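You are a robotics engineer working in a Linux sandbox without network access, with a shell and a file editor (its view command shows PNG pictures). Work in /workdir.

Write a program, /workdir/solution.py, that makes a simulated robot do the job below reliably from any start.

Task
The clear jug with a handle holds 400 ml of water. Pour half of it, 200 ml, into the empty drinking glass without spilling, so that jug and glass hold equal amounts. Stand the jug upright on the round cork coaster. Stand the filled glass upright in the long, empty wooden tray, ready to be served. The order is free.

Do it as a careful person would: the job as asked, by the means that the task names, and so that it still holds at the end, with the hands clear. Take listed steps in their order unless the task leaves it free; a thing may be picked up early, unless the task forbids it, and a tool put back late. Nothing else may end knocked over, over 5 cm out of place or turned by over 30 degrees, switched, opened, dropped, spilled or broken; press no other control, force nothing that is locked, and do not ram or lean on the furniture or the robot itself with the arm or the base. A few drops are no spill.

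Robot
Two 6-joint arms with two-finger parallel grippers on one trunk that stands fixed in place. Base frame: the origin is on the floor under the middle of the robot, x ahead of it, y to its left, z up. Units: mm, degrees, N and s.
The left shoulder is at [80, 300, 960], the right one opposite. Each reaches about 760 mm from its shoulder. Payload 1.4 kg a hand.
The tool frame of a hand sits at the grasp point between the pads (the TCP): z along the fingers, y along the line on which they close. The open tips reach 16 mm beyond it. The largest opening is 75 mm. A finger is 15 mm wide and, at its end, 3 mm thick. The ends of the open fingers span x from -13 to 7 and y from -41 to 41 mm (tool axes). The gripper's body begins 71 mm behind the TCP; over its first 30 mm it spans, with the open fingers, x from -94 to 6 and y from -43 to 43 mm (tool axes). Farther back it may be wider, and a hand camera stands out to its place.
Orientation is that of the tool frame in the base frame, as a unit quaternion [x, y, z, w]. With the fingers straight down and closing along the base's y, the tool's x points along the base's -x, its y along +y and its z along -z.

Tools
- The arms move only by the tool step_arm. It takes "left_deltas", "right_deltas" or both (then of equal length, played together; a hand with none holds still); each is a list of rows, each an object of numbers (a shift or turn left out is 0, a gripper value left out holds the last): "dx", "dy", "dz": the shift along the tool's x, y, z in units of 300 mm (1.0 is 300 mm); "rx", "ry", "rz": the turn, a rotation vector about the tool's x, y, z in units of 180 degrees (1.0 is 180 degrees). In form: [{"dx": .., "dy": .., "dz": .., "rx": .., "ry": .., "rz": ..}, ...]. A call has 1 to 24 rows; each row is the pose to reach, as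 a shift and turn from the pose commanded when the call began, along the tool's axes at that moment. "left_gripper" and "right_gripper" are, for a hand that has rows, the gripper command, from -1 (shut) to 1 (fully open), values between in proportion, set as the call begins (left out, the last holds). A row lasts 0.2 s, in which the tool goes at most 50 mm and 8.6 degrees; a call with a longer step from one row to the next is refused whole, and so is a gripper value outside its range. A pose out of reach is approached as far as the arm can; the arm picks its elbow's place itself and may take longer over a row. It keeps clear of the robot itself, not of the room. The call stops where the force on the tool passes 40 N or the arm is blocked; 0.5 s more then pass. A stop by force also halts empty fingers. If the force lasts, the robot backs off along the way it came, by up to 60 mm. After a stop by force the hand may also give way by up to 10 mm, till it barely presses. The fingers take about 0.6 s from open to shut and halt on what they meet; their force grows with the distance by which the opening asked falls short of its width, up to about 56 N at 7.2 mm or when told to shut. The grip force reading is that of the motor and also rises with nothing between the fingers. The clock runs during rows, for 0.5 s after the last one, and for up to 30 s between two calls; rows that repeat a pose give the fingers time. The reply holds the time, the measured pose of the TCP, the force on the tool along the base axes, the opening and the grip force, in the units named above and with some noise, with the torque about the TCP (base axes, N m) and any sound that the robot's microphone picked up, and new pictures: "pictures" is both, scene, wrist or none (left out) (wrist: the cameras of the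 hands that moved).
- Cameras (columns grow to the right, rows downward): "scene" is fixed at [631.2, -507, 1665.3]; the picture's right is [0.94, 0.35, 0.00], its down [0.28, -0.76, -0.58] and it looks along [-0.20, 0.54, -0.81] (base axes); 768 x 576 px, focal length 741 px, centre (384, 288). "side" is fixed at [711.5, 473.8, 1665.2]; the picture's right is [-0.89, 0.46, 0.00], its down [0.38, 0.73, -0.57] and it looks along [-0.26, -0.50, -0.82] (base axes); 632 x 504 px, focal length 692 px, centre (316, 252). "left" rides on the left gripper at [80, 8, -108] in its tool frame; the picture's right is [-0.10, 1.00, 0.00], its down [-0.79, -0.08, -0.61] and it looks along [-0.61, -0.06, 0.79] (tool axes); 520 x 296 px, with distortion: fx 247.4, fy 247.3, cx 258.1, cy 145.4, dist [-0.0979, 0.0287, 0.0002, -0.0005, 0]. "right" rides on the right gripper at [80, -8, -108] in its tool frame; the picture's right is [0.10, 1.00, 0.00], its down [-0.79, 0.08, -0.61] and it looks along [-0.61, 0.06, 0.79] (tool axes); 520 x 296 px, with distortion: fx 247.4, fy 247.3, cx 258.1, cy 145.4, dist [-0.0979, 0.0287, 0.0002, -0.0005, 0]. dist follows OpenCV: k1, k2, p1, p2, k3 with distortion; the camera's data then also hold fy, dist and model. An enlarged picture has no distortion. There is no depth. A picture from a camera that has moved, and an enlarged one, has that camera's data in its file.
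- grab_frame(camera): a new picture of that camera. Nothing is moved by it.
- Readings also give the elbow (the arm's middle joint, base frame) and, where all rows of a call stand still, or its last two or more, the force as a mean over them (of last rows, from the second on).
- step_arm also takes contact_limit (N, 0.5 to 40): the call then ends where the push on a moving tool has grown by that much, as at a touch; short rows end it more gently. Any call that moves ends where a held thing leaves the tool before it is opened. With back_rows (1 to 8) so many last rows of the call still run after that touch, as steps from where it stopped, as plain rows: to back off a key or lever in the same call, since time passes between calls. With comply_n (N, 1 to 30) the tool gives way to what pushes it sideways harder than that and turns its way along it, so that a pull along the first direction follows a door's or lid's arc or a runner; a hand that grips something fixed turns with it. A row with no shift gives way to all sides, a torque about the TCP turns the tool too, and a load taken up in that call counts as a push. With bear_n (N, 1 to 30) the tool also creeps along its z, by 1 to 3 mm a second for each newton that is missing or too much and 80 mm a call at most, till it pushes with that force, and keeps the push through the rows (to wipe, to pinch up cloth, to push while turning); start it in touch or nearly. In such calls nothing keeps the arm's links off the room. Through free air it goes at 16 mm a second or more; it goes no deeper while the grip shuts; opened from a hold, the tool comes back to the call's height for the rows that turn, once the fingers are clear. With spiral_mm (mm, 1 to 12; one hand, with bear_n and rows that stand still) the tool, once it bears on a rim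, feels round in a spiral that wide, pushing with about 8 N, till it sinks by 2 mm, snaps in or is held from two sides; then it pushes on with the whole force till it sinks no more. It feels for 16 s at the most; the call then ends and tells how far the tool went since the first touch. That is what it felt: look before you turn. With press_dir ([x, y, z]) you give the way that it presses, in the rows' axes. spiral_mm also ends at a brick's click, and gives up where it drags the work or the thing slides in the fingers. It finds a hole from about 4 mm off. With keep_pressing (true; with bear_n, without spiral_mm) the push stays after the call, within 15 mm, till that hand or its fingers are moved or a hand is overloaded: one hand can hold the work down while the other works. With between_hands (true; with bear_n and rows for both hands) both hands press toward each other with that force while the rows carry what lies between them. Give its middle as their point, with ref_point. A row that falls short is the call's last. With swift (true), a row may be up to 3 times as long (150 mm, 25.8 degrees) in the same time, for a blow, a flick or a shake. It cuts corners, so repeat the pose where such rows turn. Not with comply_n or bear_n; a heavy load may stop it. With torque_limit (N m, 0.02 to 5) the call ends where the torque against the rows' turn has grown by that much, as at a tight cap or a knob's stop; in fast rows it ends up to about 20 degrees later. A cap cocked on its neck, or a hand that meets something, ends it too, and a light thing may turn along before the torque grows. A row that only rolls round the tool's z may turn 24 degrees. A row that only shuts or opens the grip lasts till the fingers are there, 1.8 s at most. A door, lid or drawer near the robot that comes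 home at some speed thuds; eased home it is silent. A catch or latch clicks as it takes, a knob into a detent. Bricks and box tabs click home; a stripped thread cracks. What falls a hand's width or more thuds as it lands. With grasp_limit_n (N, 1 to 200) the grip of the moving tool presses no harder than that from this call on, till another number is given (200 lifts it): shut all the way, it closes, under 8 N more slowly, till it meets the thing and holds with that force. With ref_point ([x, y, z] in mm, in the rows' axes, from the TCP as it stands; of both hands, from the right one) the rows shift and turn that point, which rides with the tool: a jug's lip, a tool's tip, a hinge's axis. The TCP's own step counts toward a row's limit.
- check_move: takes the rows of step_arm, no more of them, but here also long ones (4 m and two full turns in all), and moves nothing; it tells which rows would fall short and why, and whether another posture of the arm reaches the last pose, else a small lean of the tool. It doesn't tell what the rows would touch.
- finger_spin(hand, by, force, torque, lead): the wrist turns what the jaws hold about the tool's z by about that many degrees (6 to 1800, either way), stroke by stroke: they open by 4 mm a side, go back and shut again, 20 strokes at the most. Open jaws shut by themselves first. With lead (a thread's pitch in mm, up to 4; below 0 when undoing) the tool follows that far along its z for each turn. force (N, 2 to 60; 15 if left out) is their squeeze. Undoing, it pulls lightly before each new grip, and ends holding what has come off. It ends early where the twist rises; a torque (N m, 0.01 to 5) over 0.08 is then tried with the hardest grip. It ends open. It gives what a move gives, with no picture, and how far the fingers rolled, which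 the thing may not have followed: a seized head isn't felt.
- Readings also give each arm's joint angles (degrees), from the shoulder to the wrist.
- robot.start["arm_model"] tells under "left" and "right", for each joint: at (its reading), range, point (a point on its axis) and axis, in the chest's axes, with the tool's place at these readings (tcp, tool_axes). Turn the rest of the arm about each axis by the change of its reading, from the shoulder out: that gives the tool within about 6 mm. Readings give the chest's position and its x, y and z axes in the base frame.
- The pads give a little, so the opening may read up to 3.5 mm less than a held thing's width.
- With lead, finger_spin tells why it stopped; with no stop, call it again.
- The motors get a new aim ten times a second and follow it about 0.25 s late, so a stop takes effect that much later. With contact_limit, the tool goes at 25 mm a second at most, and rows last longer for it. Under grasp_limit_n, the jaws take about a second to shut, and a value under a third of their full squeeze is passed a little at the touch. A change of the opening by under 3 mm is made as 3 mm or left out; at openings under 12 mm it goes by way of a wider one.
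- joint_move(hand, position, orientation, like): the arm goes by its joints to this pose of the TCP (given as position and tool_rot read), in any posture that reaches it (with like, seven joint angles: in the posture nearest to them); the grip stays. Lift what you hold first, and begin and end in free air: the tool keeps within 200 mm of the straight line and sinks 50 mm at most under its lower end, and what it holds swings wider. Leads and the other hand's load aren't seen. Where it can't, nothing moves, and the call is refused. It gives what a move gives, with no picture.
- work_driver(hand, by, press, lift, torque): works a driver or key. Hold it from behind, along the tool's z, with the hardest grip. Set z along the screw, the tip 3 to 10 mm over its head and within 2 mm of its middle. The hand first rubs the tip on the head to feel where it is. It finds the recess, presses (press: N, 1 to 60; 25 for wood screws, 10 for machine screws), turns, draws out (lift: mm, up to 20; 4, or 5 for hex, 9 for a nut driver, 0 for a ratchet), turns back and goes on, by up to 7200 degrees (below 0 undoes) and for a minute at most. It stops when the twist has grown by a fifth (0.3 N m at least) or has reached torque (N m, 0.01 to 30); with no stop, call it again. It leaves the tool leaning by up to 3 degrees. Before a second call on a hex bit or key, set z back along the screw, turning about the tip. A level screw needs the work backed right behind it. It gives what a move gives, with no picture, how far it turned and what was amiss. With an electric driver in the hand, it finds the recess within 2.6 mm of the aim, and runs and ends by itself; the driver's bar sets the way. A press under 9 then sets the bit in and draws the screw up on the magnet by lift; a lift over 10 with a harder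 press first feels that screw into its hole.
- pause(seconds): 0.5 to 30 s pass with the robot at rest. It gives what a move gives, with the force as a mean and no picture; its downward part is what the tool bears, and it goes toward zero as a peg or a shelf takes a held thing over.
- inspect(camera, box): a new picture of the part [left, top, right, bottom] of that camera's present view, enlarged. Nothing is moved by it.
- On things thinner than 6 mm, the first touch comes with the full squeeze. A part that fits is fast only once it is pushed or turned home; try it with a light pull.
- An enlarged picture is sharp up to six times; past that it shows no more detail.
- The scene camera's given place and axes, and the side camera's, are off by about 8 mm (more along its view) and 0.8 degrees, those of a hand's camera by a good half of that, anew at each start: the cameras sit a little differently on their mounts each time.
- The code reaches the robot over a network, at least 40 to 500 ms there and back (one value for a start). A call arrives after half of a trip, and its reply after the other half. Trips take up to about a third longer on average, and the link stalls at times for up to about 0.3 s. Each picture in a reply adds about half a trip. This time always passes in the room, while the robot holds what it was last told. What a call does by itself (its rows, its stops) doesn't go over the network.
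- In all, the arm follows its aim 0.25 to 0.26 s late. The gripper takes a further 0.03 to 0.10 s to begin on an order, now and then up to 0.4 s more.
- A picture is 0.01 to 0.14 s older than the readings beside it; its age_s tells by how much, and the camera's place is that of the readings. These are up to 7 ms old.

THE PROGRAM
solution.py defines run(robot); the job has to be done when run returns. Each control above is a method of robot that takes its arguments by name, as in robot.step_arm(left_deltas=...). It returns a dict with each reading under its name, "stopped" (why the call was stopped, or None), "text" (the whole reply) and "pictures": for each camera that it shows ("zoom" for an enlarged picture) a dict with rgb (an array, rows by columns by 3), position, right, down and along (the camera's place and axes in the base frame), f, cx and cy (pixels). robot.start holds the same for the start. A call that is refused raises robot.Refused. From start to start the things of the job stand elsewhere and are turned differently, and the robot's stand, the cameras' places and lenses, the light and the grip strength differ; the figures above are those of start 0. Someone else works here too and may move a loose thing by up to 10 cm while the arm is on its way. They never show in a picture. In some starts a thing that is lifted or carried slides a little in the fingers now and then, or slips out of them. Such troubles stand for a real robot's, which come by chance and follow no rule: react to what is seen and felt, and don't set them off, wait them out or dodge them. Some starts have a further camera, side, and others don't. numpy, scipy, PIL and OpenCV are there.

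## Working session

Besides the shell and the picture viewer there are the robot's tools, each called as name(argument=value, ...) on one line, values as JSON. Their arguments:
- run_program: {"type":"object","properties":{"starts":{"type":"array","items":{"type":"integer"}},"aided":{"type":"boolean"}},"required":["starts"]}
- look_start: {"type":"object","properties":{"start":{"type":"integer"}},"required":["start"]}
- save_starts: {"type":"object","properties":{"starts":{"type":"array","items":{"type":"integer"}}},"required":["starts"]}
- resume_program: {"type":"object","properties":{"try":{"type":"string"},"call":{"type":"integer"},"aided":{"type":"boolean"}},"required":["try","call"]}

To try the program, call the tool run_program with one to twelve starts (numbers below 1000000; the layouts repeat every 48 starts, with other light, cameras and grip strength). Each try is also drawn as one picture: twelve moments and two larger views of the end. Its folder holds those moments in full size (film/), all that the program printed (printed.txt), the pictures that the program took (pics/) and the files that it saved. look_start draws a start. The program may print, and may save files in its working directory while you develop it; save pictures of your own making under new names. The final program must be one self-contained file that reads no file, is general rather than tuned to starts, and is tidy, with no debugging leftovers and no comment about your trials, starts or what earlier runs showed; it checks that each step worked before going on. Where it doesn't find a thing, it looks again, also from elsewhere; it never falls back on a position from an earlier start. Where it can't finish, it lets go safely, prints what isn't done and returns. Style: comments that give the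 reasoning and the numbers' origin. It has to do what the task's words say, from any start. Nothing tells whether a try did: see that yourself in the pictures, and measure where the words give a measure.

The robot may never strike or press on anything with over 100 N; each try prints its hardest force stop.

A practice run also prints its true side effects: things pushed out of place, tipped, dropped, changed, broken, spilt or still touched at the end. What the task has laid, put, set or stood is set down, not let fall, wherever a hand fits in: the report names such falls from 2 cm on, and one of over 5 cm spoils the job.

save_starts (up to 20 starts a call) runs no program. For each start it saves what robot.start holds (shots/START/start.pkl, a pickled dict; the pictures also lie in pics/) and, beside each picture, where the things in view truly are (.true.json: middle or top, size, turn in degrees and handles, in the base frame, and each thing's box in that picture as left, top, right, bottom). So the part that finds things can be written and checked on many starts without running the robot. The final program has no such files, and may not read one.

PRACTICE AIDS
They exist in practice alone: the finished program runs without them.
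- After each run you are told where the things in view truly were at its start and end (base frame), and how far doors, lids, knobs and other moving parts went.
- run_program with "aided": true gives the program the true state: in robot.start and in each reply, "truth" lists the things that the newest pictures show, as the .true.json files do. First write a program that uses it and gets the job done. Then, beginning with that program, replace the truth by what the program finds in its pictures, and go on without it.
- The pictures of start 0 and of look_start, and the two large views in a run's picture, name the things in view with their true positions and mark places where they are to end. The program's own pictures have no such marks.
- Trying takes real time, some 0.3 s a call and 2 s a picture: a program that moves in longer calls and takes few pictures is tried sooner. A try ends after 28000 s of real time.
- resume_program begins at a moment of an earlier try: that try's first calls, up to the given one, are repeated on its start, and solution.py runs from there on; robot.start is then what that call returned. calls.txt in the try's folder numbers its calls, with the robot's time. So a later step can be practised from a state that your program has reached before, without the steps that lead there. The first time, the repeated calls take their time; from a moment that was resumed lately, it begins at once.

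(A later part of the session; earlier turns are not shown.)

```bash
cd /workdir; cat src/c_plan.py
```

```text
# ---------------------------------------------------------------- planning

# What the hands keep clear of, as upright blocks with round corners in each thing's own frame:
# middle along x, half length, half width, corner radius, height. The jug's handle is on its +x side.
BLOCKS = {"jug": [(0, 0, 0, 47, 168), (50, 27, 0, 10, 158), (-40, 0, 0, 14, 168)],
          "glass": [(0, 0, 0, 40, 92)], "coaster": [(0, 0, 0, 50, 6)], "tray": [(0, 125, 65, 0, 40)]}
# The furniture, as least and greatest corners, wide enough for wherever the robot stands at the desk.
FURNITURE = np.array([[[-900, -900, 0], [1200, 900, DESK]],
                      [[-70, -445, 0], [172, 445, 858]],  # the robot's trunk, its mast and its shoulders
                      [[-90, -45, 0], [0, 45, 1700]],
                      [[10, -350, 0], [110, -250, 1070]],
                      [[10, 250, 0], [110, 350, 1070]],
                      [[620, 165, 0], [1200, 900, 775]],  # keyboard and mouse
                      [[535, 100, 1085], [1200, 460, 1500]]])  # the lamp that hangs over the desk


def ring(radius, z, count=12):
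    angle = np.arange(count) * 2 * np.pi / count
    return np.c_[radius * np.cos(angle), radius * np.sin(angle), np.full(count, z)]


LIP = np.array([-50.0, 0, 167])  # the tip of the jug's spout
HULLS = {"jug": np.vstack([ring(44, 0), ring(46, 45), ring(42, 95), ring(38, 166), LIP, [85, 0, 110], [70, 0, 70]]),
         "glass": np.vstack([ring(37, 0), ring(40, 92)])}
WEIGHS_AT = {"jug": np.array([3, 0, 55, 1]), "glass": np.array([0, 0, 36, 1])}

# The square-on grip on the handle: one finger through the loop, the bar between the pads.
# Pouring is then a roll of the wrist. A steeper hand jams under the handle's arch, and a
# flatter one brings the hand's camera down on the desk.
HANDLE_GRIP = shift(80.5, 0, 100) @ pointing(90, 15) @ shift(0, 0, 6)

# The robot takes an arm for blocked when it comes to rest some 65 mm from its order, and then
# lets it sink by that much. So a loaded arm only rests in postures that sag clearly less.
MOST_SAG = 65.0
READY = 25.0  # a tilt at which the jug doesn't run over even if it slides in the fingers
POURING_TILTS = np.array([READY, 38, 50, 62, 72, 84])
GOOD = 12.0  # room, in mm or degrees, that covers the arms' own errors
LIFTS = {"jug": 26, "glass": 62}  # carried no higher than clears the coaster, or the tray's wall


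def comfort(room):
    """The score of so much room: steep until it is enough, gentle from there on."""
    return 3 * np.minimum(room, GOOD) + 0.3 * np.minimum(room, 2 * GOOD)


def rim_grip(name, heading, pitch, side):
    """A pinch of the wall at the rim, in the vessel's frame: both are wider than the jaws open.

    The glass is pinched shallowly, so that the finger inside stays above the water.
    """
    radius, height = {"jug": (37, 154), "glass": (38, 87)}[name]
    return turn("z", heading) @ shift(0, side * radius, height) @ pointing(0, pitch)


def pouring(glass, heading, tilt, floor, lean):
    """The jug on its way to pour toward a heading: it tips as it nears the glass.

    From 50 degrees on, well before water comes, the lip stays 11 mm short of the glass's middle,
    which leaves room for the arc of the stream, and 20 mm over its rim, unless the jug's foot
    would then be lower than floor. The jug may lean sideways about its lip; once it is tipped,
    that does little but turn the stream.
    """
    short = 11 + 1.45 * np.maximum(50 - tilt, 0)
    angle = np.radians(tilt)
    height = np.maximum(glass[2, 3] + 112, floor + 167 * np.cos(angle) - 9 * np.sin(angle))
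    return (standing(glass[0, 3], glass[1, 3], heading + 180, 0) @ shift(short, 0, height)
            @ turn("y", -tilt) @ turn("x", lean) @ shift(*-LIP))


def looking(arm, point, heading, pitch, back, up, aside):
    """Hand poses that put the hand's camera so far back from a point and over it, looking some degrees aside."""
    return (standing(point[0], point[1], heading, point[2]) @ shift(-back, 0, up) @ pointing(aside, pitch)
            @ shift(-80, -8 * arm.sign, 108))


def heading_of(vessel):
    """The yaw of a vessel that may be tipped toward its spout."""
    return bearing(vessel[..., :3, 1]) - 90


def carrying(start, ends, swing, bulge, lift, lean, count):
    """A vessel's poses from start to over ends, on a bowed line, turning by swing and coming to this lean.

    Its foot keeps at least lift over the desk.
    """
    share = np.linspace(0, 1, count)
    way = ends[..., :3, 3] - start[:3, 3]
    swing, bulge, lift = (np.asarray(value)[..., None] for value in (swing, bulge, lift + lean[2, 3]))
    aside = bulge * np.sin(np.pi * share) / np.hypot(way[..., :1], way[..., 1:2]).clip(50)
    height = DESK + lift + (start[2, 3] - DESK - lift).clip(0) * (1 - share)
    tilts = np.outer(1 - share, rotation_of(turn("z", -heading_of(start)) @ start)) + np.outer(share, rotation_of(lean))
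    return standing(start[0, 3] + share * way[..., :1] - aside * way[..., 1:2],
                    start[1, 3] + share * way[..., 1:2] + aside * way[..., :1],
                    heading_of(start) + swing * share, height) @ rotated(tilts)


class Hold:
    """A way to hold a vessel. grip is the hand's pose, as it is read, in the vessel's frame."""

    def __init__(self, arm, name, mass, grip, home, by_handle=False):
        self.arm, self.name, self.mass, self.home, self.by_handle = arm, name, mass, home, by_handle
        self.grip = self.planned = grip

    @property
    def pose(self):
        return self.arm.pose @ inverse(self.grip)

    def outside(self, hand):
        """Where the fingers are clear of the vessel: back out of the handle, or up off the rim."""
        return hand @ shift(0, 0, -60) if self.by_handle else shift(0, 0, 48) @ hand

    def leans(self):
        """Rotation vectors by which the vessel may be left leaning, from none to all that it has swivelled.

        The hand can't always make up for a swivel between the pads: the desk may be in its way.
        """
        hanging = self.planned @ inverse(self.grip)
        axis = self.grip[:3, 1] * [1, 1, 0]
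        swivel = rotation_of(turn("z", -heading_of(hanging)) @ hanging) @ axis / (axis @ axis)
        return np.outer([0, 0.25, 0.5, 0.75, 1], swivel * axis)


class Planner:
    """Rates candidate moves by the least room they leave, and picks among them."""

    def __init__(self, arms, places, shown):
        self.arms, self.places, self.shown = arms, places, shown

    def gap(self, points, radii, skip):
        """Least distance from balls to the things on the desk."""
        gap = np.full(points.shape[:-2], np.inf)
        for name, place in self.places.items():
            if name not in skip:
                local = moved(inverse(place), points)
                for middle, length, width, corner, height in BLOCKS[name]:
                    out = np.hypot((abs(local[..., 0] - middle) - length).clip(0),
                                   (abs(local[..., 1]) - width).clip(0)) - corner
                    up = local[..., 2] - height
                    distance = np.where((out > 0) & (up > 0), np.hypot(out, up), np.maximum(out, up))
                    gap = np.minimum(gap, (distance - radii).min(-1))
        return gap

    def room(self, arm, joints, skip=(), others=None):
        """Room of a hand at these joints: to the joints' ends, the furniture, the things, the other arm.

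        The robot cuts moves short that bring its arms near each other, so they stay 25 mm apart.
        """
        balls = arm.balls(joints)
        if others is None:
            others = next(other.balls(other.aim) for other in self.arms if other is not arm)
        others = others.reshape(-1, 3)
        squares = (balls ** 2).sum(-1)[..., None] + (others ** 2).sum(-1) - 2 * balls @ others.T
        apart = np.sqrt(squares.clip(0)) - Arm.RADII[:, None] - np.resize(Arm.RADII, len(others))
        boxes = [(np.linalg.norm(balls - balls.clip(*box), axis=-1) - Arm.RADII).min(-1) for box in FURNITURE]
        return least(arm.margin(joints), *boxes, self.gap(balls, Arm.RADII, skip), apart.min((-1, -2)) - 25)

    def loaded(self, hold, poses, most_sag=MOST_SAG, skip=()):
        """The same for a hand that holds a vessel at these poses, with its sag and its own room."""
        arm, hand = hold.arm, poses @ hold.grip
        joints = arm.joints(hand)
        orders = joints + arm.sag(joints, hold.mass, (inverse(hold.grip) @ WEIGHS_AT[hold.name])[..., :3])
        sag = np.linalg.norm(arm.frames(orders)[-1][..., :3, 3] - hand[..., :3, 3], axis=-1)
        return least(self.room(arm, joints, (hold.name,)), arm.margin(orders), most_sag - sag,
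                     self.gap(moved(poses, HULLS[hold.name]), 0, (hold.name, "coaster", *skip)))

    def standing_room(self, hold, poses):
        """Room for taking a vessel that stands at these poses, or for leaving it there."""
        outside = self.room(hold.arm, hold.arm.joints(hold.outside(poses @ hold.grip)), (hold.name,))
        return least(outside + 4, self.loaded(hold, poses, skip=["tray"] * (hold.name == "glass")))

    def landing(self, hold, start, spots, costs, liking=None, lean=np.zeros(3)):
        """Where to stand a held vessel, and the way to over there. Gives a score, the room, the end, the way.

        liking(ends) adds to the score of end poses.
        """
        spot, swing = choices(np.arange(len(spots)), np.arange(-210, 211, 10) if hold.name == "jug" else np.arange(-100, 101, 10))
        # A leaning vessel comes down on the edge of its foot, and rocks flat as the fingers open.
        lean = shift(0, 0, HULLS[hold.name][0, 0] * np.sin(np.radians(np.linalg.norm(lean)))) @ rotated(lean)
        ends = standing(spots[spot, 0], spots[spot, 1], heading_of(start) + swing, spots[spot, 2]) @ lean
        lifts = (LIFTS[hold.name] + 16 * hold.by_handle) + np.array([0, 26, 60])
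        hovers = shift(0, 0, DESK + lifts[0] - spots[spot, 2]) @ ends
        room = np.minimum(self.standing_room(hold, ends), self.loaded(hold, hovers))
        score = comfort(room) - costs[spot] - 0.01 * abs(swing) + (liking(ends) if liking else 0)
        end, bulge, lift = choices(np.argsort(-score)[:24], (0, -70, 70), lifts)
        # The way is gone without a halt, so its sag counts only at its end.
        ways = carrying(start, ends[end], swing[end], bulge, lift, lean, 9)[:, 1:]
        way = self.loaded(hold, ways, MOST_SAG + np.r_[np.full(7, 25), 0]).min(-1)
        score = score[end] + comfort(np.minimum(room[end], way)) - comfort(room[end]) - 0.03 * abs(bulge) - 0.1 * (lift - lifts[0])
        best = score.argmax()
        return (score[best], min(room[end[best]], way[best]), ends[end[best]],
                carrying(start, ends[end[best]], swing[end[best]], bulge[best], lift[best], lean, 40))

    def delivery(self, hold, liking):
        """The room, the end and the way for bringing a held vessel to its goal, or else back to where it stood."""
        spots, costs = self.goals(hold)
        spots, costs = np.vstack([spots, hold.home[:3, 3]]), np.r_[costs, 45]
        start, plans = hold.arm.target @ inverse(hold.grip), []
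        for lean in hold.leans():
            score, room, end, way = self.landing(hold, start, spots, costs, liking, lean)
            plans.append((score - 1.5 * np.linalg.norm(lean), room, end, np.vstack([between(start, way[0], 5), way])))
            if room > GOOD and score > 0:
                break
        _, room, end, way = max(plans, key=lambda plan: plan[0])
        if room < -10:
            raise Trouble(f"there is no room to stand the {hold.name}")
        return room, end, way

    def goals(self, hold):
        """The spots where a vessel is to stand, and what each costs."""
        if hold.name == "jug":
            return moved(self.places["coaster"], [[0, 0, 6]]), np.zeros(1)
        # The tray's floor is 242 x 122 mm. Its middle is best, but often beyond the reach.
        along, across = choices(np.arange(-72, 73, 12), (-12, 0, 12))
        costs = 0.08 * abs(along) + 0.3 * (abs(along) - 55).clip(0) + 0.8 * abs(across)
        return moved(self.places["tray"], np.c_[along, across, 0 * along + 4]), costs

    def handle_liking(self, handle):
        """A score for poses of the jug: high where it can be taken by the handle, and rising toward there."""
        yaws = np.arange(0, 360, 5)
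        room = self.standing_room(handle, standing(*self.places["coaster"][:2, 3], yaws, DESK + 6))

        def liking(ends):
            then = np.interp(heading_of(ends), yaws, room, period=360)
            left_to_turn = abs(wrapped(heading_of(ends) - yaws[room.argmax()]))
            return 8 * (then > GOOD) + 0.5 * then.clip(0, 1.5 * GOOD) - 0.05 * left_to_turn
        return liking

    def pinch(self, name, mass, arms, liking=None):
        """The best pinch at the rim for bringing a vessel to its goal."""
        place, plans = self.places[name], []
        # On the jug the pinch, 90 degrees round from the hand's heading, keeps 45 from spout and handle.
        headings = np.r_[-45:46:15, 135:226:15] if name == "jug" else np.arange(-120, 121, 10) - heading_of(place)
        pitches = (35, 40, 45, 52, 60, 70, 80) if name == "jug" else (20, 23, 26, 30, 35, 42, 50)
        for arm in arms:
            for pitch, side in zip(*choices(pitches, (-1, 1))):
                grips = rim_grip(name, headings, pitch, side)
                start = standing(*place[:2, 3], heading_of(place), DESK + LIFTS[name])
                holds = Hold(arm, name, mass, grips, place)
                pick = np.minimum(self.standing_room(holds, place), self.loaded(holds, start) + 4)
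                askew = abs(wrapped(heading_of(place) + headings - bearing(place[:3, 3] - arm.base)))
                for k in np.argsort(0.02 * askew - np.minimum(pick, 2 * GOOD))[:5 if name == "jug" else 1]:
                    if pick[k] > 0:
                        hold = Hold(arm, name, mass, grips[k], place)
                        score, room, end, _ = self.landing(hold, start, *self.goals(hold), liking)
                        score += comfort(min(pick[k], room)) - comfort(room) + 0.25 * min(pitch, 42) + 1.5 * min(pitch, pitches[2])
                        plans.append((score, min(pick[k], room), hold))
        _, room, hold = max(plans, key=lambda plan: plan[0], default=(0, 0, None))
        if room < 2:
            raise Trouble(f"there is no way to carry the {name} by its rim")
        return hold

    def pour(self, hold):
        """The heading to pour toward, the height that the jug's foot keeps, its lean, and the way there."""
        glass, start = self.places["glass"], hold.arm.target @ inverse(hold.grip)
        heading, floor, lean = choices(np.arange(0, 360, 3), (DESK + 42, DESK + 68), hold.leans()[::2, 0])
        poses = pouring(glass, heading[:, None], POURING_TILTS, floor[:, None], lean[:, None])
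        room = self.loaded(hold, poses).min(-1)
        usable = np.argsort(-room)[:90]
        raised = shift(0, 0, (floor - moved(start, HULLS["jug"])[:, 2].min()).clip(0)) @ start
        ways = np.array([between(raised[k], poses[k, 0], 9) for k in usable])
        # The way there only halts where it may, so its sag doesn't count.
        room = np.minimum(room[usable], self.loaded(hold, ways, np.inf).min(-1) + 4)
        score = np.minimum(room, 1.5 * GOOD) + 0.05 * room - 0.1 * floor[usable] - 0.6 * abs(lean[usable])
        if room[score.argmax()] < 0:
            raise Trouble("there is no room to pour")
        k = usable[score.argmax()]
        return heading[k], floor[k], lean[k], np.vstack([between(start, raised[k], 5), between(raised[k], poses[k, 0])])

    def pouring_lean(self, hold, heading, floor):
        """The least lean of the jug that leaves room for all of the pouring."""
        lean = hold.leans()[:, 0]
        room = self.loaded(hold, pouring(self.places["glass"], heading, POURING_TILTS, floor, lean[:, None])).min(-1)
        if room.max() < -8:
            raise Trouble("there is no room left to pour")
        return lean[(np.minimum(room, GOOD) - 0.3 * abs(lean)).argmax()]

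    def watch(self, arm, hold, jugs):
        """A pose from which this hand's camera sees the glass and, aslant, the jug at these poses."""
        glass, heading = self.places["glass"], heading_of(jugs[-1])
        aslant, aside, pitch, back, up = choices(np.arange(-100, 101, 10), np.arange(-12, 13, 6), (35, 40, 45, 50),
                                                 (230, 265, 300, 340), (60, 85, 110))
        poses = looking(arm, glass[:3, 3] + [0, 0, 92], heading + aslant, pitch, back, up, aside)
        room = self.room(arm, arm.joints(poses), ("jug",), hold.arm.balls(hold.arm.joints(jugs @ hold.grip)))
        mouths, bodies = (moved(jugs, points).reshape(-1, 3) for points in (HULLS["jug"][36:49], HULLS["jug"][12:36:2]))
        score = (np.minimum(room, 1.5 * GOOD) + 60 * self.shown(arm, poses, moved(glass, HULLS["glass"]))
                 + 50 * self.shown(arm, poses, mouths) + 15 * self.shown(arm, poses, bodies)
                 - 0.15 * abs(abs(aslant) - 45) - 0.03 * back - 15 * abs(up / back - 0.33))
        return poses[score.argmax()]

    def viewpoint(self, arm, name, heading):
        """A pose, near this heading, from which the hand's camera looks down at all of a vessel."""
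        place, height = self.places[name], HULLS[name][:, 2].max()
        round_by, tipped, back, up = choices(np.arange(-90, 91, 15), np.arange(-20, 11, 5), (-30, 0, 30, 70), (0, 30, 60))
        poses = looking(arm, place[:3, 3], heading + round_by, 62 + tipped,
                        190 + 0.3 * height + back, 150 + 0.6 * height + up, 0)
        # Until a hand has looked, the fixed cameras' places may be 25 mm off, hence the wider room.
        score = (np.minimum(self.room(arm, arm.joints(poses)), 2.5 * GOOD) + 40 * self.shown(arm, poses, moved(place, HULLS[name]))
                 - 0.1 * abs(round_by) - 0.2 * abs(tipped) - 0.05 * abs(back) - 0.05 * up)
        return poses[score.argmax()]

    def parking(self, arm, eyes):
        """A pose out to the side, in which the arm hides least of the desk from cameras at these places."""
        yaw, upper = choices((50, 75, 100, 125), (107, 80))
        joints = np.c_[arm.sign * yaw, upper, 0 * yaw + 100, upper - 45, 0 * yaw, 0 * yaw]
        frames = arm.frames(joints)
        balls = np.concatenate([arm.balls(joints), moved(frames[1], [[x, 0, 0] for x in (0, 90, 180)])], -2)
        x, y = choices(np.arange(280, 760, 40), np.arange(-280, 140, 40))
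        cost = 0.0003 * yaw + 0.01 * (upper < 100) + (self.room(arm, joints) < GOOD)
        for eye in eyes:
            rays = np.c_[x, y, 0 * x + DESK + 40] - eye
            rays /= np.linalg.norm(rays, axis=1, keepdims=True)
            along = (balls - eye) @ rays.T
            aside = ((balls - eye) ** 2).sum(-1, keepdims=True) - along.clip(0) ** 2
            cost += (aside < np.r_[Arm.RADII, 50, 50, 50][:, None] ** 2).any(-2).mean(-1)
        return frames[-1][cost.argmin()]

    def route(self, arm, pose):
        """The room and the joint angles to a pose through free air, arching over or drawing back from what is in the way."""
        share = np.linspace(0, 1, 41)[:, None]
        upper, elbow, hurry = choices((-12, 0, 6, 12, 20, 30, 42), (0, 15, 30, 45), (0, -1, 1))
        arch = np.minimum(1, 5 * np.minimum(share, 1 - share))
        routes = arm.aim + share * (arm.joints(pose) - arm.aim) + np.zeros((len(upper), 1, 1))
        routes[..., 1:3] += arch * np.c_[upper, elbow][:, None]
        # The arm may swing round before it stretches, or after.
        routes[..., :1] += hurry[:, None, None] * share * (1 - share) * (routes[0, -1, 0] - routes[0, 0, 0])
        room = self.room(arm, routes)
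        # Near its ends a route has no more room than they have; in between it should have plenty.
        wanted = least(3 * GOOD, room[0, 0] + 150 * share[:, 0], room[0, -1] + 150 * (1 - share[:, 0]))
        wanted = np.minimum(wanted, np.maximum(arm.margin(routes), 0.8 * min(GOOD, room[0, 0], room[0, -1])))
        lack = (wanted - room).clip(0).max(-1)
        best = (lack + 0.05 * abs(upper) + 0.05 * elbow + abs(hurry)).argmin()
        return room[best].min() - min(0, room[0, 0]), routes[best]
```

```bash
cd /workdir; cat src/d_sight.py
```

```text
# ---------------------------------------------------------------- what the things look like
# Clear glass has no colour to go by, only fine lines: rims, outlines, the edge of the water.
# Each thing is a set of such lines, measured off enlarged pictures, in its own frame.

HEIGHTS = {"jug": 167, "glass": 92, "coaster": 6, "tray": 40}
WALLS = {"jug": ([0, 20, 40, 65, 90, 115, 140, 167], [43.8, 45.5, 46.9, 46.2, 43, 40, 38, 40.3]),
         "glass": ([0, 92], [35.2, 39.8])}  # heights, and the outer radius at each
HANDLE = np.array([[54, 0, 148], [68, 0, 143], [76.5, 0, 135], [82, 0, 120], [81, 0, 98], [74.5, 0, 79.5],
                   [67, 0, 61], [53.5, 0, 50]])  # its middle line
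# The edge of a finger as its own camera sees it; y counts outward from the pad.
FINGER = np.array([[-39.1, 0.7, -29.9], [-6.5, -0.4, 13.4], [7.1, 1.2, 19.5], [5.7, 7.5, -8.4],
                   [8.6, 22.5, -52.2], [7.7, 23.5, -59.5]])


THICK = 2.5  # the walls
FLOORS = {"jug": 2.0, "glass": 12.0}


def volume(name, level):
    """The ml that stand in a vessel up to this height."""
    z = np.linspace(FLOORS[name], level, 50)
    return np.pi * np.mean((np.interp(z, *WALLS[name]) - THICK) ** 2) * (level - FLOORS[name]) / 1000


def level_of(name, amount):
    """How high so many ml stand in a vessel."""
    heights = np.linspace(FLOORS[name], HEIGHTS[name], 20)
    return np.interp(amount, [volume(name, height) for height in heights], heights)


def around(name, pose, pad):
    """Points that enclose a thing with a border."""
    radius = {"jug": 75, "glass": 40, "coaster": 50, "tray": 135}[name] + pad
    return moved(pose, np.vstack([ring(radius, -pad / 2), ring(radius, HEIGHTS[name] + pad / 2)]))


def dense(corners, steps):
    corners = np.asarray(corners, float)
    marks = np.linspace(0, len(corners) - 1, steps * (len(corners) - 1) + 1)
    return np.stack([np.interp(marks, np.arange(len(corners)), column) for column in corners.T], -1)


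def round_points(radius, degrees, z):
    angle = np.radians(degrees)
    return np.stack(np.broadcast_arrays(radius * np.cos(angle), radius * np.sin(angle), z), -1)


def flared(radius, degrees, z):
    """Points on the jug's wall, which the spout draws out by 11 mm at the rim."""
    spout = 11 * np.exp(-(wrapped(degrees - 180) / 22) ** 2) * np.clip((z - 136) / 31, 0, 1)
    return round_points(radius + spout, degrees, z)


def outline(name, eye, fine, level=None):
    """The lines that a thing shows to an eye at this place in its frame.

    fine sets their steps, and level is the height of the water in the glass, if that is known.
    """
    toward = bearing(eye)[..., None]
    around = np.linspace(0, 360, 24 * fine + 1)
    front = toward + np.linspace(-60, 60, 5 * fine + 1)
    if name == "coaster":
        return [round_points(49.5, around, 6), round_points(50, front, 0)]
    if name == "tray":
        corners = np.array([[1, 1, 1], [-1, 1, 1], [-1, -1, 1], [1, -1, 1], [1, 1, 1]])
        return [dense(corners * size, 4 * fine) for size in ([125, 65, 40], [121, 61, 40], [125, 65, 0])]
    z = np.linspace(5, HEIGHTS[name] - 5, (12 if name == "jug" else 7) * fine)
    radius = np.interp(z, *WALLS[name])
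    # The outline of a turned shape lies where the line of sight grazes it.
    graze = (radius + np.gradient(radius, z) * (eye[..., 2:] - z)) / np.hypot(eye[..., :1], eye[..., 1:2])
    graze = np.degrees(np.arccos(graze.clip(-1, 1)))
    foot = round_points(WALLS[name][1][0], front, 0.5)
    if name == "glass":
        water = [round_points(np.interp(level, *WALLS[name]) - THICK, around[::2], level)] if level else []
        return [round_points(38.4, around, 91.3), round_points(33, around[::2], 10), foot, *water,
                round_points(radius, toward - graze, z), round_points(radius, toward + graze, z)]
    bar, half = dense(HANDLE, fine), np.array([6, 7.6, 6])
    aside = np.cross(np.gradient(bar, axis=0), bar - eye[..., None, :]) * half
    aside *= half / np.linalg.norm(aside, axis=-1, keepdims=True)
    return [flared(39, around, 167), foot, bar + aside, bar - aside,
            flared(radius, toward - graze, z), flared(radius, toward + graze, z)]


def climb(rate, mean, spread, rounds=7, count=140):
    """Seeks the peak of rate: draws trials, then draws anew like the best of them, and so on.

    Gives the best trial, its rating, and the spread that is left.
    """
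    random = np.random.default_rng(0)
    best = mean = np.asarray(mean, float)
    spread = np.diag(spread) if np.ndim(spread) == 1 else spread
    for _ in range(rounds):
        trials = np.vstack([best, mean + random.standard_normal((count, len(mean))) @ spread])
        ratings = rate(trials)
        top = trials[np.argsort(-ratings)[:count // 8]]
        scatter = 0.6 * (top - mean).T @ (top - mean) / len(top) + 0.4 * spread.T @ spread
        best, mean, spread = top[0], top.mean(0), np.linalg.cholesky(scatter + 1e-9 * np.eye(len(mean))).T
    return best, ratings.max(), spread


def nudged(pose, pivot, changes):
    """A pose shifted and turned (mm and a rotation vector, base axes) about a point."""
    return shift(*(pivot + changes[..., :3]).T) @ rotated(changes[..., 3:]) @ shift(*-pivot) @ pose


class View:
    """A picture with its camera, in which things are found by laying their outlines over it."""

    def __init__(self, picture, offset=0.0):
        self.rgb = picture["rgb"].astype(np.float32)
        self.camera = shift(*(picture["position"] + offset))
        self.camera[:3, :3] = np.c_[picture["right"], picture["down"], picture["along"]]
        self.focus, self.centre = picture["f"], np.array([picture["cx"], picture["cy"]]) - 0.5
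        self.free = np.ones(self.rgb.shape[:2], np.uint8)  # not behind the camera's own fingers
        self.level = None  # of the water in the glass
        self.fields = {}

    def pixels(self, poses, points):
        local = moved(inverse(self.camera) @ poses, points)
        return (self.centre + self.focus * local[..., :2] / local[..., 2:].clip(1)).astype(np.float32)

    def eye(self, poses):
        return moved(inverse(poses), self.camera[None, :3, 3])[..., 0, :]

    def scale(self, point):
        """Pixels for a mm at a point."""
        return self.focus / np.linalg.norm(point - self.camera[:3, 3])

    def field(self, blur):
        """For each pixel, how clearly a line runs there and which way, blurred by so many pixels.

        The strength is taken against the neighbourhood and the grain, so that a faint line counts
        like a bold one in any light. The way is kept as twice and four times the angle: then light
        on dark is the same as dark on light, and lines that run across cancel out.
        """
        blur = round(2 * blur) / 2
        if not self.fields:
            grey = cv2.GaussianBlur(self.rgb.mean(2), None, 1)
            way = cv2.Scharr(grey, -1, 0, 1) - 1j * cv2.Scharr(grey, -1, 1, 0)
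            power = abs(way) ** 2 + 1e-6
            grain = 6 * np.median(power) + 1
            clear = self.free * power / np.sqrt((cv2.GaussianBlur(power, None, 2.5) + grain) * (power + grain))
            twice = way ** 2 / power
            self.fields[0] = (np.dstack([twice, twice ** 2]) * clear[..., None] / 2).astype(np.complex64).view(np.float32)
        if blur not in self.fields:
            self.fields[blur] = cv2.GaussianBlur(self.fields[0], None, blur)
        return self.fields[blur]

    @staticmethod
    def sample(image, pixels):
        rows = pixels.reshape(-1, *pixels.shape[-2:])
        values = [cv2.remap(image, part, None, cv2.INTER_LINEAR) for part in np.array_split(rows, len(rows) // 30000 + 1)]
        return np.concatenate(values).reshape(pixels.shape[:-1] + image.shape[2:])

    def match(self, poses, lines, blur):
        """How well the picture bears out these lines at each pose: about 0 for none, 1 for all."""
        marks = []
        for line in lines:
            pixels = self.pixels(poses, line)
            way = np.diff(pixels, axis=-2).view(np.complex64)[..., 0]
            twice = way.conj() ** 2 / (abs(way) ** 2 + 1e-9)
            seen = self.sample(self.field(blur), (pixels[..., 1:, :] + pixels[..., :-1, :]) / 2).view(np.complex64)
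            marks.append((seen[..., 0] * twice + seen[..., 1] * twice ** 2).real.mean(-1))
        # The root favours a pose that explains all lines fairly over one that explains a few well.
        roots = np.sqrt(np.clip(marks, -0.1, None) + 0.15)
        return np.average(roots, 0, [line.shape[-2] for line in lines]) ** 2 - 0.15

    def wooden(self, poses, name):
        """The share of the coaster's or tray's top that has the warm colour of wood and cork."""
        x, y = choices(np.linspace(-1, 1, 5), (-1, 0, 1))
        points = np.c_[x, y, 0 * x + 1] * ([110, 52, 35] if name == "tray" else [30, 30, 6])
        red, green, blue = np.moveaxis(self.sample(self.rgb, self.pixels(poses, points)), -1, 0)
        return ((red > 1.25 * blue + 8) & (red > 1.03 * green) & (red < 1.7 * green)).mean(-1)

    def rate(self, name, poses, blur, fine=1):
        rating = self.match(poses, outline(name, self.eye(poses), fine, self.level), blur)
        return rating * self.wooden(poses, name) if name in ("coaster", "tray") else rating

    def fit(self, name, guess, aside, up, tilt, anchor=None):
        """The pose near a guess that the picture bears out best, and how well.

        aside, up and tilt tell by how much the guess is typically off, where it tilts about the
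        point anchor.
        """
        middle = moved(guess, [[0, 0, HEIGHTS[name] / 2]])[0]
        anchor = middle if anchor is None else anchor
        doubt = np.array([aside, aside, up, tilt, tilt, 6 if name in ("jug", "tray") else 0.01])
        scale = self.scale(middle)

        def rate(poses, blur, fine):
            change = poses @ inverse(guess)
            change = np.c_[moved(change, [anchor])[:, 0] - anchor, rotation_of(change)]
            return self.rate(name, poses, blur * scale, fine) - 0.004 * ((change / doubt) ** 2).sum(-1)

        count = 1500 + int(10 * aside ** 2)
        trials = nudged(guess, anchor, np.random.default_rng(0).standard_normal((count, 6)) * doubt)
        ratings, fits = rate(trials, 2.5, 1), []
        for _ in range(4):
            pose = trials[ratings.argmax()]
            ratings[np.linalg.norm(trials[:, :3, 3] - pose[:3, 3], axis=1) < 0.7 * min(aside, 15)] = -1
            pivot = middle + pose[:3, 3] - guess[:3, 3]
            change, _, spread = climb(lambda changes: rate(nudged(pose, pivot, changes), 1.5, 1), np.zeros(6),
                                      np.minimum(doubt, [5, 5, 5, 3, 3, 6]))
            change, rating, spread = climb(lambda changes: rate(nudged(pose, pivot, changes), 0.7, 2), change, 1.5 * spread)
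            fits.append((nudged(pose, pivot, change), rating, pivot + change[:3], spread))
        pose, _, pivot, spread = max(fits, key=lambda fit: fit[1])
        change, rating, _ = climb(lambda changes: rate(nudged(pose, pivot, changes), 0.7, 2), np.zeros(6), 3 * spread, 10)
        return nudged(pose, pivot, change), rating

    def fit_held(self, hold, guess):
        """The same for a vessel in a hand, whose reading is off by some mm and degrees."""
        return self.fit(hold.name, guess, 9, 7, 5, hold.arm.pose[:3, 3])

    def turned_held(self, hold):
        """The likeliest pose of a held vessel that may have turned far, above all about the line between the pads."""
        hand = hold.arm.pose
        changes = np.random.default_rng(0).standard_normal((20000, 6)) * [7, 7, 7, 18, 25, 12]
        poses = hand @ shift(*changes[:, :3].T) @ rotated(changes[:, 3:]) @ inverse(hold.planned)
        ratings, fits = self.rate(hold.name, poses, 4 * self.scale(hold.pose[:3, 3])), []
        for _ in range(4):
            best = ratings.argmax()
            ratings[np.linalg.norm(changes[:, 3:] - changes[best, 3:], axis=1) < 12] = -1
            fits.append(self.fit(hold.name, poses[best], 5, 5, 4, hand[:3, 3]))
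        return max(fits, key=lambda fit: fit[1])[0]

    def water(self, name, pose):
        """Heights in an upright vessel, and how clearly the edge of the water shows at each."""
        z = np.arange(14, HEIGHTS[name] - 7, 0.25)[:, None]
        radius, toward = np.interp(z, *WALLS[name]) - THICK, bearing(self.eye(pose))
        arcs = [round_points(radius, toward + np.linspace(*ends, 40), z) for ends in ((-70, 70), (100, 260))]
        return z[:, 0], np.mean([self.match(pose, [arc], 0.5 * self.scale(pose[:3, 3])) for arc in arcs], 0)

    def blank(self, name, pose):
        """Hides the lines of a thing, so that they aren't taken for another's."""
        for line in outline(name, self.eye(pose), 2):
            width = round(5 * self.scale(pose[:3, 3]))
            cv2.polylines(self.free, [self.pixels(pose, line).round().astype(np.int32)], False, 0, max(width, 2))
        self.fields = {}

    def search(self, name, count, near=None):
        """The likeliest few places of a thing on the part of the desk that is in reach, or near a place."""
        step = 8 if name == "tray" else 5
        poses = standing(*choices(np.arange(220, 880, step), np.arange(-440, 320, step),
                                  np.arange(0, 180, 6) if name == "tray" else [0]))
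        if near is not None:
            poses = poses[distance(poses, near) < 140]
        middles = self.sample(self.free, self.pixels(poses, [[0, 0, HEIGHTS[name] / 2]]))[:, 0]
        poses = poses[middles > 0]
        if name in ("coaster", "tray") and len(poses):
            poses = poses[self.wooden(poses, name) > 0.45]
        if not len(poses):
            return []
        blur = 0.5 * step * self.scale(poses[:, :3, 3].mean(0))
        ratings, places = self.rate(name, poses, blur), []
        while len(places) < count and ratings.max() > 0:
            place = poses[ratings.argmax()]
            ratings[distance(poses, place) < 25] = 0
            places.append(self.spun(name, place))
        return places

    def spun(self, name, place):
        """The jug at this place, turned to where handle and spout show. Other things as they are."""
        if name != "jug":
            return place
        turned = place @ turn("z", np.arange(0, 360, 5))
        return turned[self.rate(name, turned, 2 * self.scale(place[:3, 3]), 2).argmax()]


def finger_lines(opening):
    edge = dense(FINGER, 8) + [0, opening / 2, 0]
    return [edge, edge * [1, -1, 1]]


def mount_error(view, arm):
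    """How far a hand's camera sits from its given place, in the tool frame, told by the open fingers."""
    lines = finger_lines(arm.opening)

    def rate(errors, blur):
        return view.match(arm.pose @ shift(*-errors.T), lines, blur)

    error, _, spread = climb(lambda errors: rate(errors, 2), np.zeros(3), [5, 4, 6])
    error, rating, _ = climb(lambda errors: rate(errors, 0), error, 2 * spread)
    return error, rating


def hide_hand(view, arm):
    """Blanks the camera's own fingers and the rail that they run on."""
    fingers = [np.vstack([line, [[8, line[-1, 1], -85], [-60, line[0, 1], -65]]]) for line in finger_lines(arm.opening)]
    rail = [[6, -50, -66], [6, 50, -66], [6, 50, -110], [6, -50, -110]]
    for part in (*fingers, rail):
        cv2.fillPoly(view.free, [view.pixels(arm.pose, part).astype(np.int32)], 0)
    view.free = cv2.erode(view.free, np.ones((7, 7), np.uint8))


def levelled(pose, anchor):
    """Stands a pose upright by turning it about a point."""
    axis = np.cross(pose[:3, 2], [0, 0, 1])
    return nudged(pose, anchor, np.r_[0, 0, 0, np.degrees(axis)])


def enlarged(robot, camera, pose=None, points=None):
    """A picture of the part of a camera's view that holds these points, or of all of it."""
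    lens = robot.start["pictures"][camera]
    size = lens["rgb"].shape[1::-1]
    box = np.array([(0, 0), size])
    if points is not None:
        local = moved(inverse(pose), points)
        rays = local[:, :2] / local[:, 2:].clip(20)
        squares, (k1, k2) = (rays ** 2).sum(1, keepdims=True).clip(0, 2), lens.get("dist", (0, 0))[:2]
        pixels = [lens["cx"], lens["cy"]] + lens["f"] * rays * (1 + k1 * squares + k2 * squares ** 2)
        part = np.clip([pixels.min(0), pixels.max(0)], 0, size)
        box = part if (part[1] - part[0]).min() > 30 else box
    return robot.inspect(camera=camera, box=box.astype(int).ravel().tolist())["pictures"]["zoom"]


class Camera:
    """A fixed camera. Its errors come to much the same shift all over the desk, which it learns."""

    # Ratings from which a thing counts as seen; look-alikes stay below.
    SEEN = {"coaster": 0.5, "tray": 0.5, "jug": 0.33, "glass": 0.33}

    def __init__(self, robot, name):
        self.robot, self.name = robot, name
        self.given = View(robot.start["pictures"][name]).camera
        self.sights = {}  # where it saw the standing things, without the offset
        self.offset = np.zeros(3)
        self.distrust()

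    def distrust(self):
        """It sits some 8 mm off its given place, and looks some 0.8 degrees aside."""
        self.doubt = np.hypot(8, 0.014 * np.linalg.norm(self.given[:3, 3] - [500, 0, DESK]))

    def learn(self, name, point):
        """Corrects the offset by a thing that a hand has found at this point, to some 4 mm."""
        gain = self.doubt ** 2 / (self.doubt ** 2 + 4 ** 2)
        self.offset = self.offset + gain * (point - self.sights[name][:3, 3] - self.offset)
        self.doubt = 4.0

    def view(self, points=None):
        return View(enlarged(self.robot, self.name, shift(*self.offset) @ self.given, points), self.offset)

    def place(self, sight, z=DESK):
        """Where a sight puts a thing that stands at this height, which tells more than its size does."""
        foot, ray = sight[:3, 3] + self.offset, sight[:3, 3] - self.given[:3, 3]
        foot = foot + ray * (z - foot[2]) / ray[2]
        return standing(foot[0], foot[1], heading_of(sight), z)

    def spot(self, wide, name, last, anywhere, jug):
        """A sight of a thing, or None, and its rating. jug is a pose not to take for the glass."""
        def fit(view, guess, doubt):
            if name == "glass" and jug is not None:
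                view.blank("jug", jug)
            return view.fit(name, guess, doubt, doubt, 0.5)

        fits = [] if last is None else [fit(wide, last, 4)]
        if not (name in self.sights and fits and fits[0][1] > 1.3 * self.SEEN[name]):
            likely = fits + [fit(wide, guess, 4) for guess in wide.search(name, 5, None if anywhere else last)]
            likely.sort(key=lambda fit: -fit[1])
            # Fine lines only tell a thing from its look-alikes for sure in an enlarged picture.
            fits, least_rating = [], max([0.65 * rating for _, rating in likely] + [0.6 * self.SEEN[name]])
            for guess, rating in likely:
                if rating > least_rating and len(fits) < 3 and all(distance(guess, pose) > 15 for pose, _ in fits):
                    view = self.view(around(name, guess, 25))
                    fits.append(fit(view, view.spun(name, guess), 7))
                    if fits[-1][1] > 1.4 * self.SEEN[name]:
                        break
        pose, rating = max(fits, key=lambda fit: fit[1], default=(None, 0))
        return shift(*-self.offset) @ pose if rating > self.SEEN[name] else None, rating


class Eyes:
    """All cameras. The fixed ones keep track of the things; those on the hands look closely."""

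    def __init__(self, robot, arms):
        self.robot, pictures = robot, robot.start["pictures"]
        self.cameras = [Camera(robot, name) for name in ("scene", "side") if name in pictures]
        self.mounts, self.mount_errors, self.windows = {}, {}, {}
        for arm in arms:
            view = View(pictures[arm.side])
            hide_hand(view, arm)
            self.mounts[arm], self.mount_errors[arm] = inverse(arm.pose) @ view.camera, (np.zeros(3), 0.0)
            view.camera, view.free[[0, -1]], view.free[:, [0, -1]] = self.mounts[arm], 0, 0
            self.windows[arm] = view, cv2.distanceTransform(view.free, cv2.DIST_L2, 3)

    def shown(self, arm, poses, points):
        """The share of points that an open hand at these poses would see, with 5 degrees to spare for its errors."""
        view, clearance = self.windows[arm]
        return (view.sample(clearance, view.pixels(inverse(poses), points)) / (0.09 * view.focus)).clip(0, 1).mean(-1)

    def hand(self, arm, points=None):
        picture = enlarged(self.robot, arm.side, arm.pose @ self.mounts[arm], points)
        view = View(picture, arm.pose[:3, :3] @ self.mount_errors[arm][0])
        hide_hand(view, arm)
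        return view

    def calibrate(self, arm):
        """Finds how the hand's camera sits; dark fingers show poorly on the desk, so the best try is kept."""
        if self.mount_errors[arm][1] < 0.8 and arm.opening > 70:
            found = mount_error(View(enlarged(self.robot, arm.side)), arm)
            self.mount_errors[arm] = max(found, self.mount_errors[arm], key=lambda error: error[1])

    def seers(self, name):
        """The fixed cameras that have seen a thing where it stands, the surest first."""
        return sorted((camera for camera in self.cameras if name in camera.sights), key=lambda camera: camera.doubt)

    def forget(self, name):
        for camera in self.seers(name):
            del camera.sights[name]

    def match(self):
        """Sets the less sure fixed camera right by the surer one, through the things that both see."""
        surer, *others = sorted(self.cameras, key=lambda camera: camera.doubt)
        for other in others:
            errors = [(surer.place(sight) - other.place(other.sights[name]))[:3, 3]
                      for name, sight in surer.sights.items() if name in other.sights]
            if errors:
                other.offset = other.offset + np.mean(errors, 0)
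                other.doubt = min(other.doubt, surer.doubt + 1)

    def find(self, name, last, anywhere, jug, slack, wides):
        """Looks for a thing by the fixed cameras, first where it stood. Tells whether it is "still" or "moved".

        Gives None if it isn't seen. wides keeps the cameras' whole pictures from one thing to the next.
        """
        seers, news, still = self.seers(name), [], False
        for camera in seers + [camera for camera in self.cameras if camera not in seers]:
            wides[camera] = wides.get(camera) or camera.view()
            sight, rating = camera.spot(wides[camera], name, last, anywhere, jug)
            if sight is None:
                continue
            if camera in seers:
                away = distance(camera.place(sight), camera.place(camera.sights[name]))
            else:
                away = np.inf if last is None else distance(camera.place(sight), last) - 2 * camera.doubt
            if away > slack:
                news.append((rating, camera, sight))
                continue
            still = True
            camera.sights.setdefault(name, sight)
            if not anywhere:
                break
        if still or not news:
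            return "still" if still else None
        self.forget(name)
        _, best, best_sight = max(news, key=lambda new: new[0])
        for _, camera, sight in news:
            if distance(camera.place(sight), best.place(best_sight)) < 10 + 2 * (camera.doubt + best.doubt):
                camera.sights[name] = sight
        return "moved"

    def held(self, hold, watch=None):
        """Where a held vessel is seen, by the fixed cameras or in the watching view if there is one; else None."""
        def fixed():
            return [camera.view(around(hold.name, hold.pose, 40)) for camera in self.cameras]

        views = [watch] if watch else fixed()
        fits = [view.fit_held(hold, hold.pose) for view in views]
        if max(rating for _, rating in fits) < 0.42:
            # It is hidden or has turned in the fingers. What one picture suggests, the others must bear out.
            witnesses = views + (fixed() if watch else []) + [self.hand(hold.arm)]
            guesses = [hold.pose] + [view.turned_held(hold) for view in witnesses]
            trials = [[view.fit_held(hold, guess) for view in witnesses] for guess in guesses]
            support = [sum(max(0, rating - 0.23) for _, rating in trial) for trial in trials]
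            support[0] += 0.06
            *fits, (own, own_rating) = trials[np.argmax(support)]
            fits = fits[:len(views)]
            # The holding hand's own camera shares its errors, so it only tells of a big turn.
            if not watch and max(rating for _, rating in fits) < 0.3 and own_rating > 0.25:
                return own if angle_between(own, hold.pose) > 12 else None
        seen = [(pose, rating, pose[:3, 3] - view.camera[:3, 3]) for (pose, rating), view in zip(fits, views) if rating > 0.3]
        if not seen:
            return None
        # A camera tells a place three times better across its line of sight than along it.
        weights = [rating * (np.eye(3) - 0.9 * np.outer(ray, ray) / (ray @ ray)) for _, rating, ray in seen]
        pose = max(seen, key=lambda sight: sight[1])[0].copy()
        pose[:3, 3] = np.linalg.solve(sum(weights), sum(weight @ sight[0][:3, 3] for weight, sight in zip(weights, seen)))
        return pose
```

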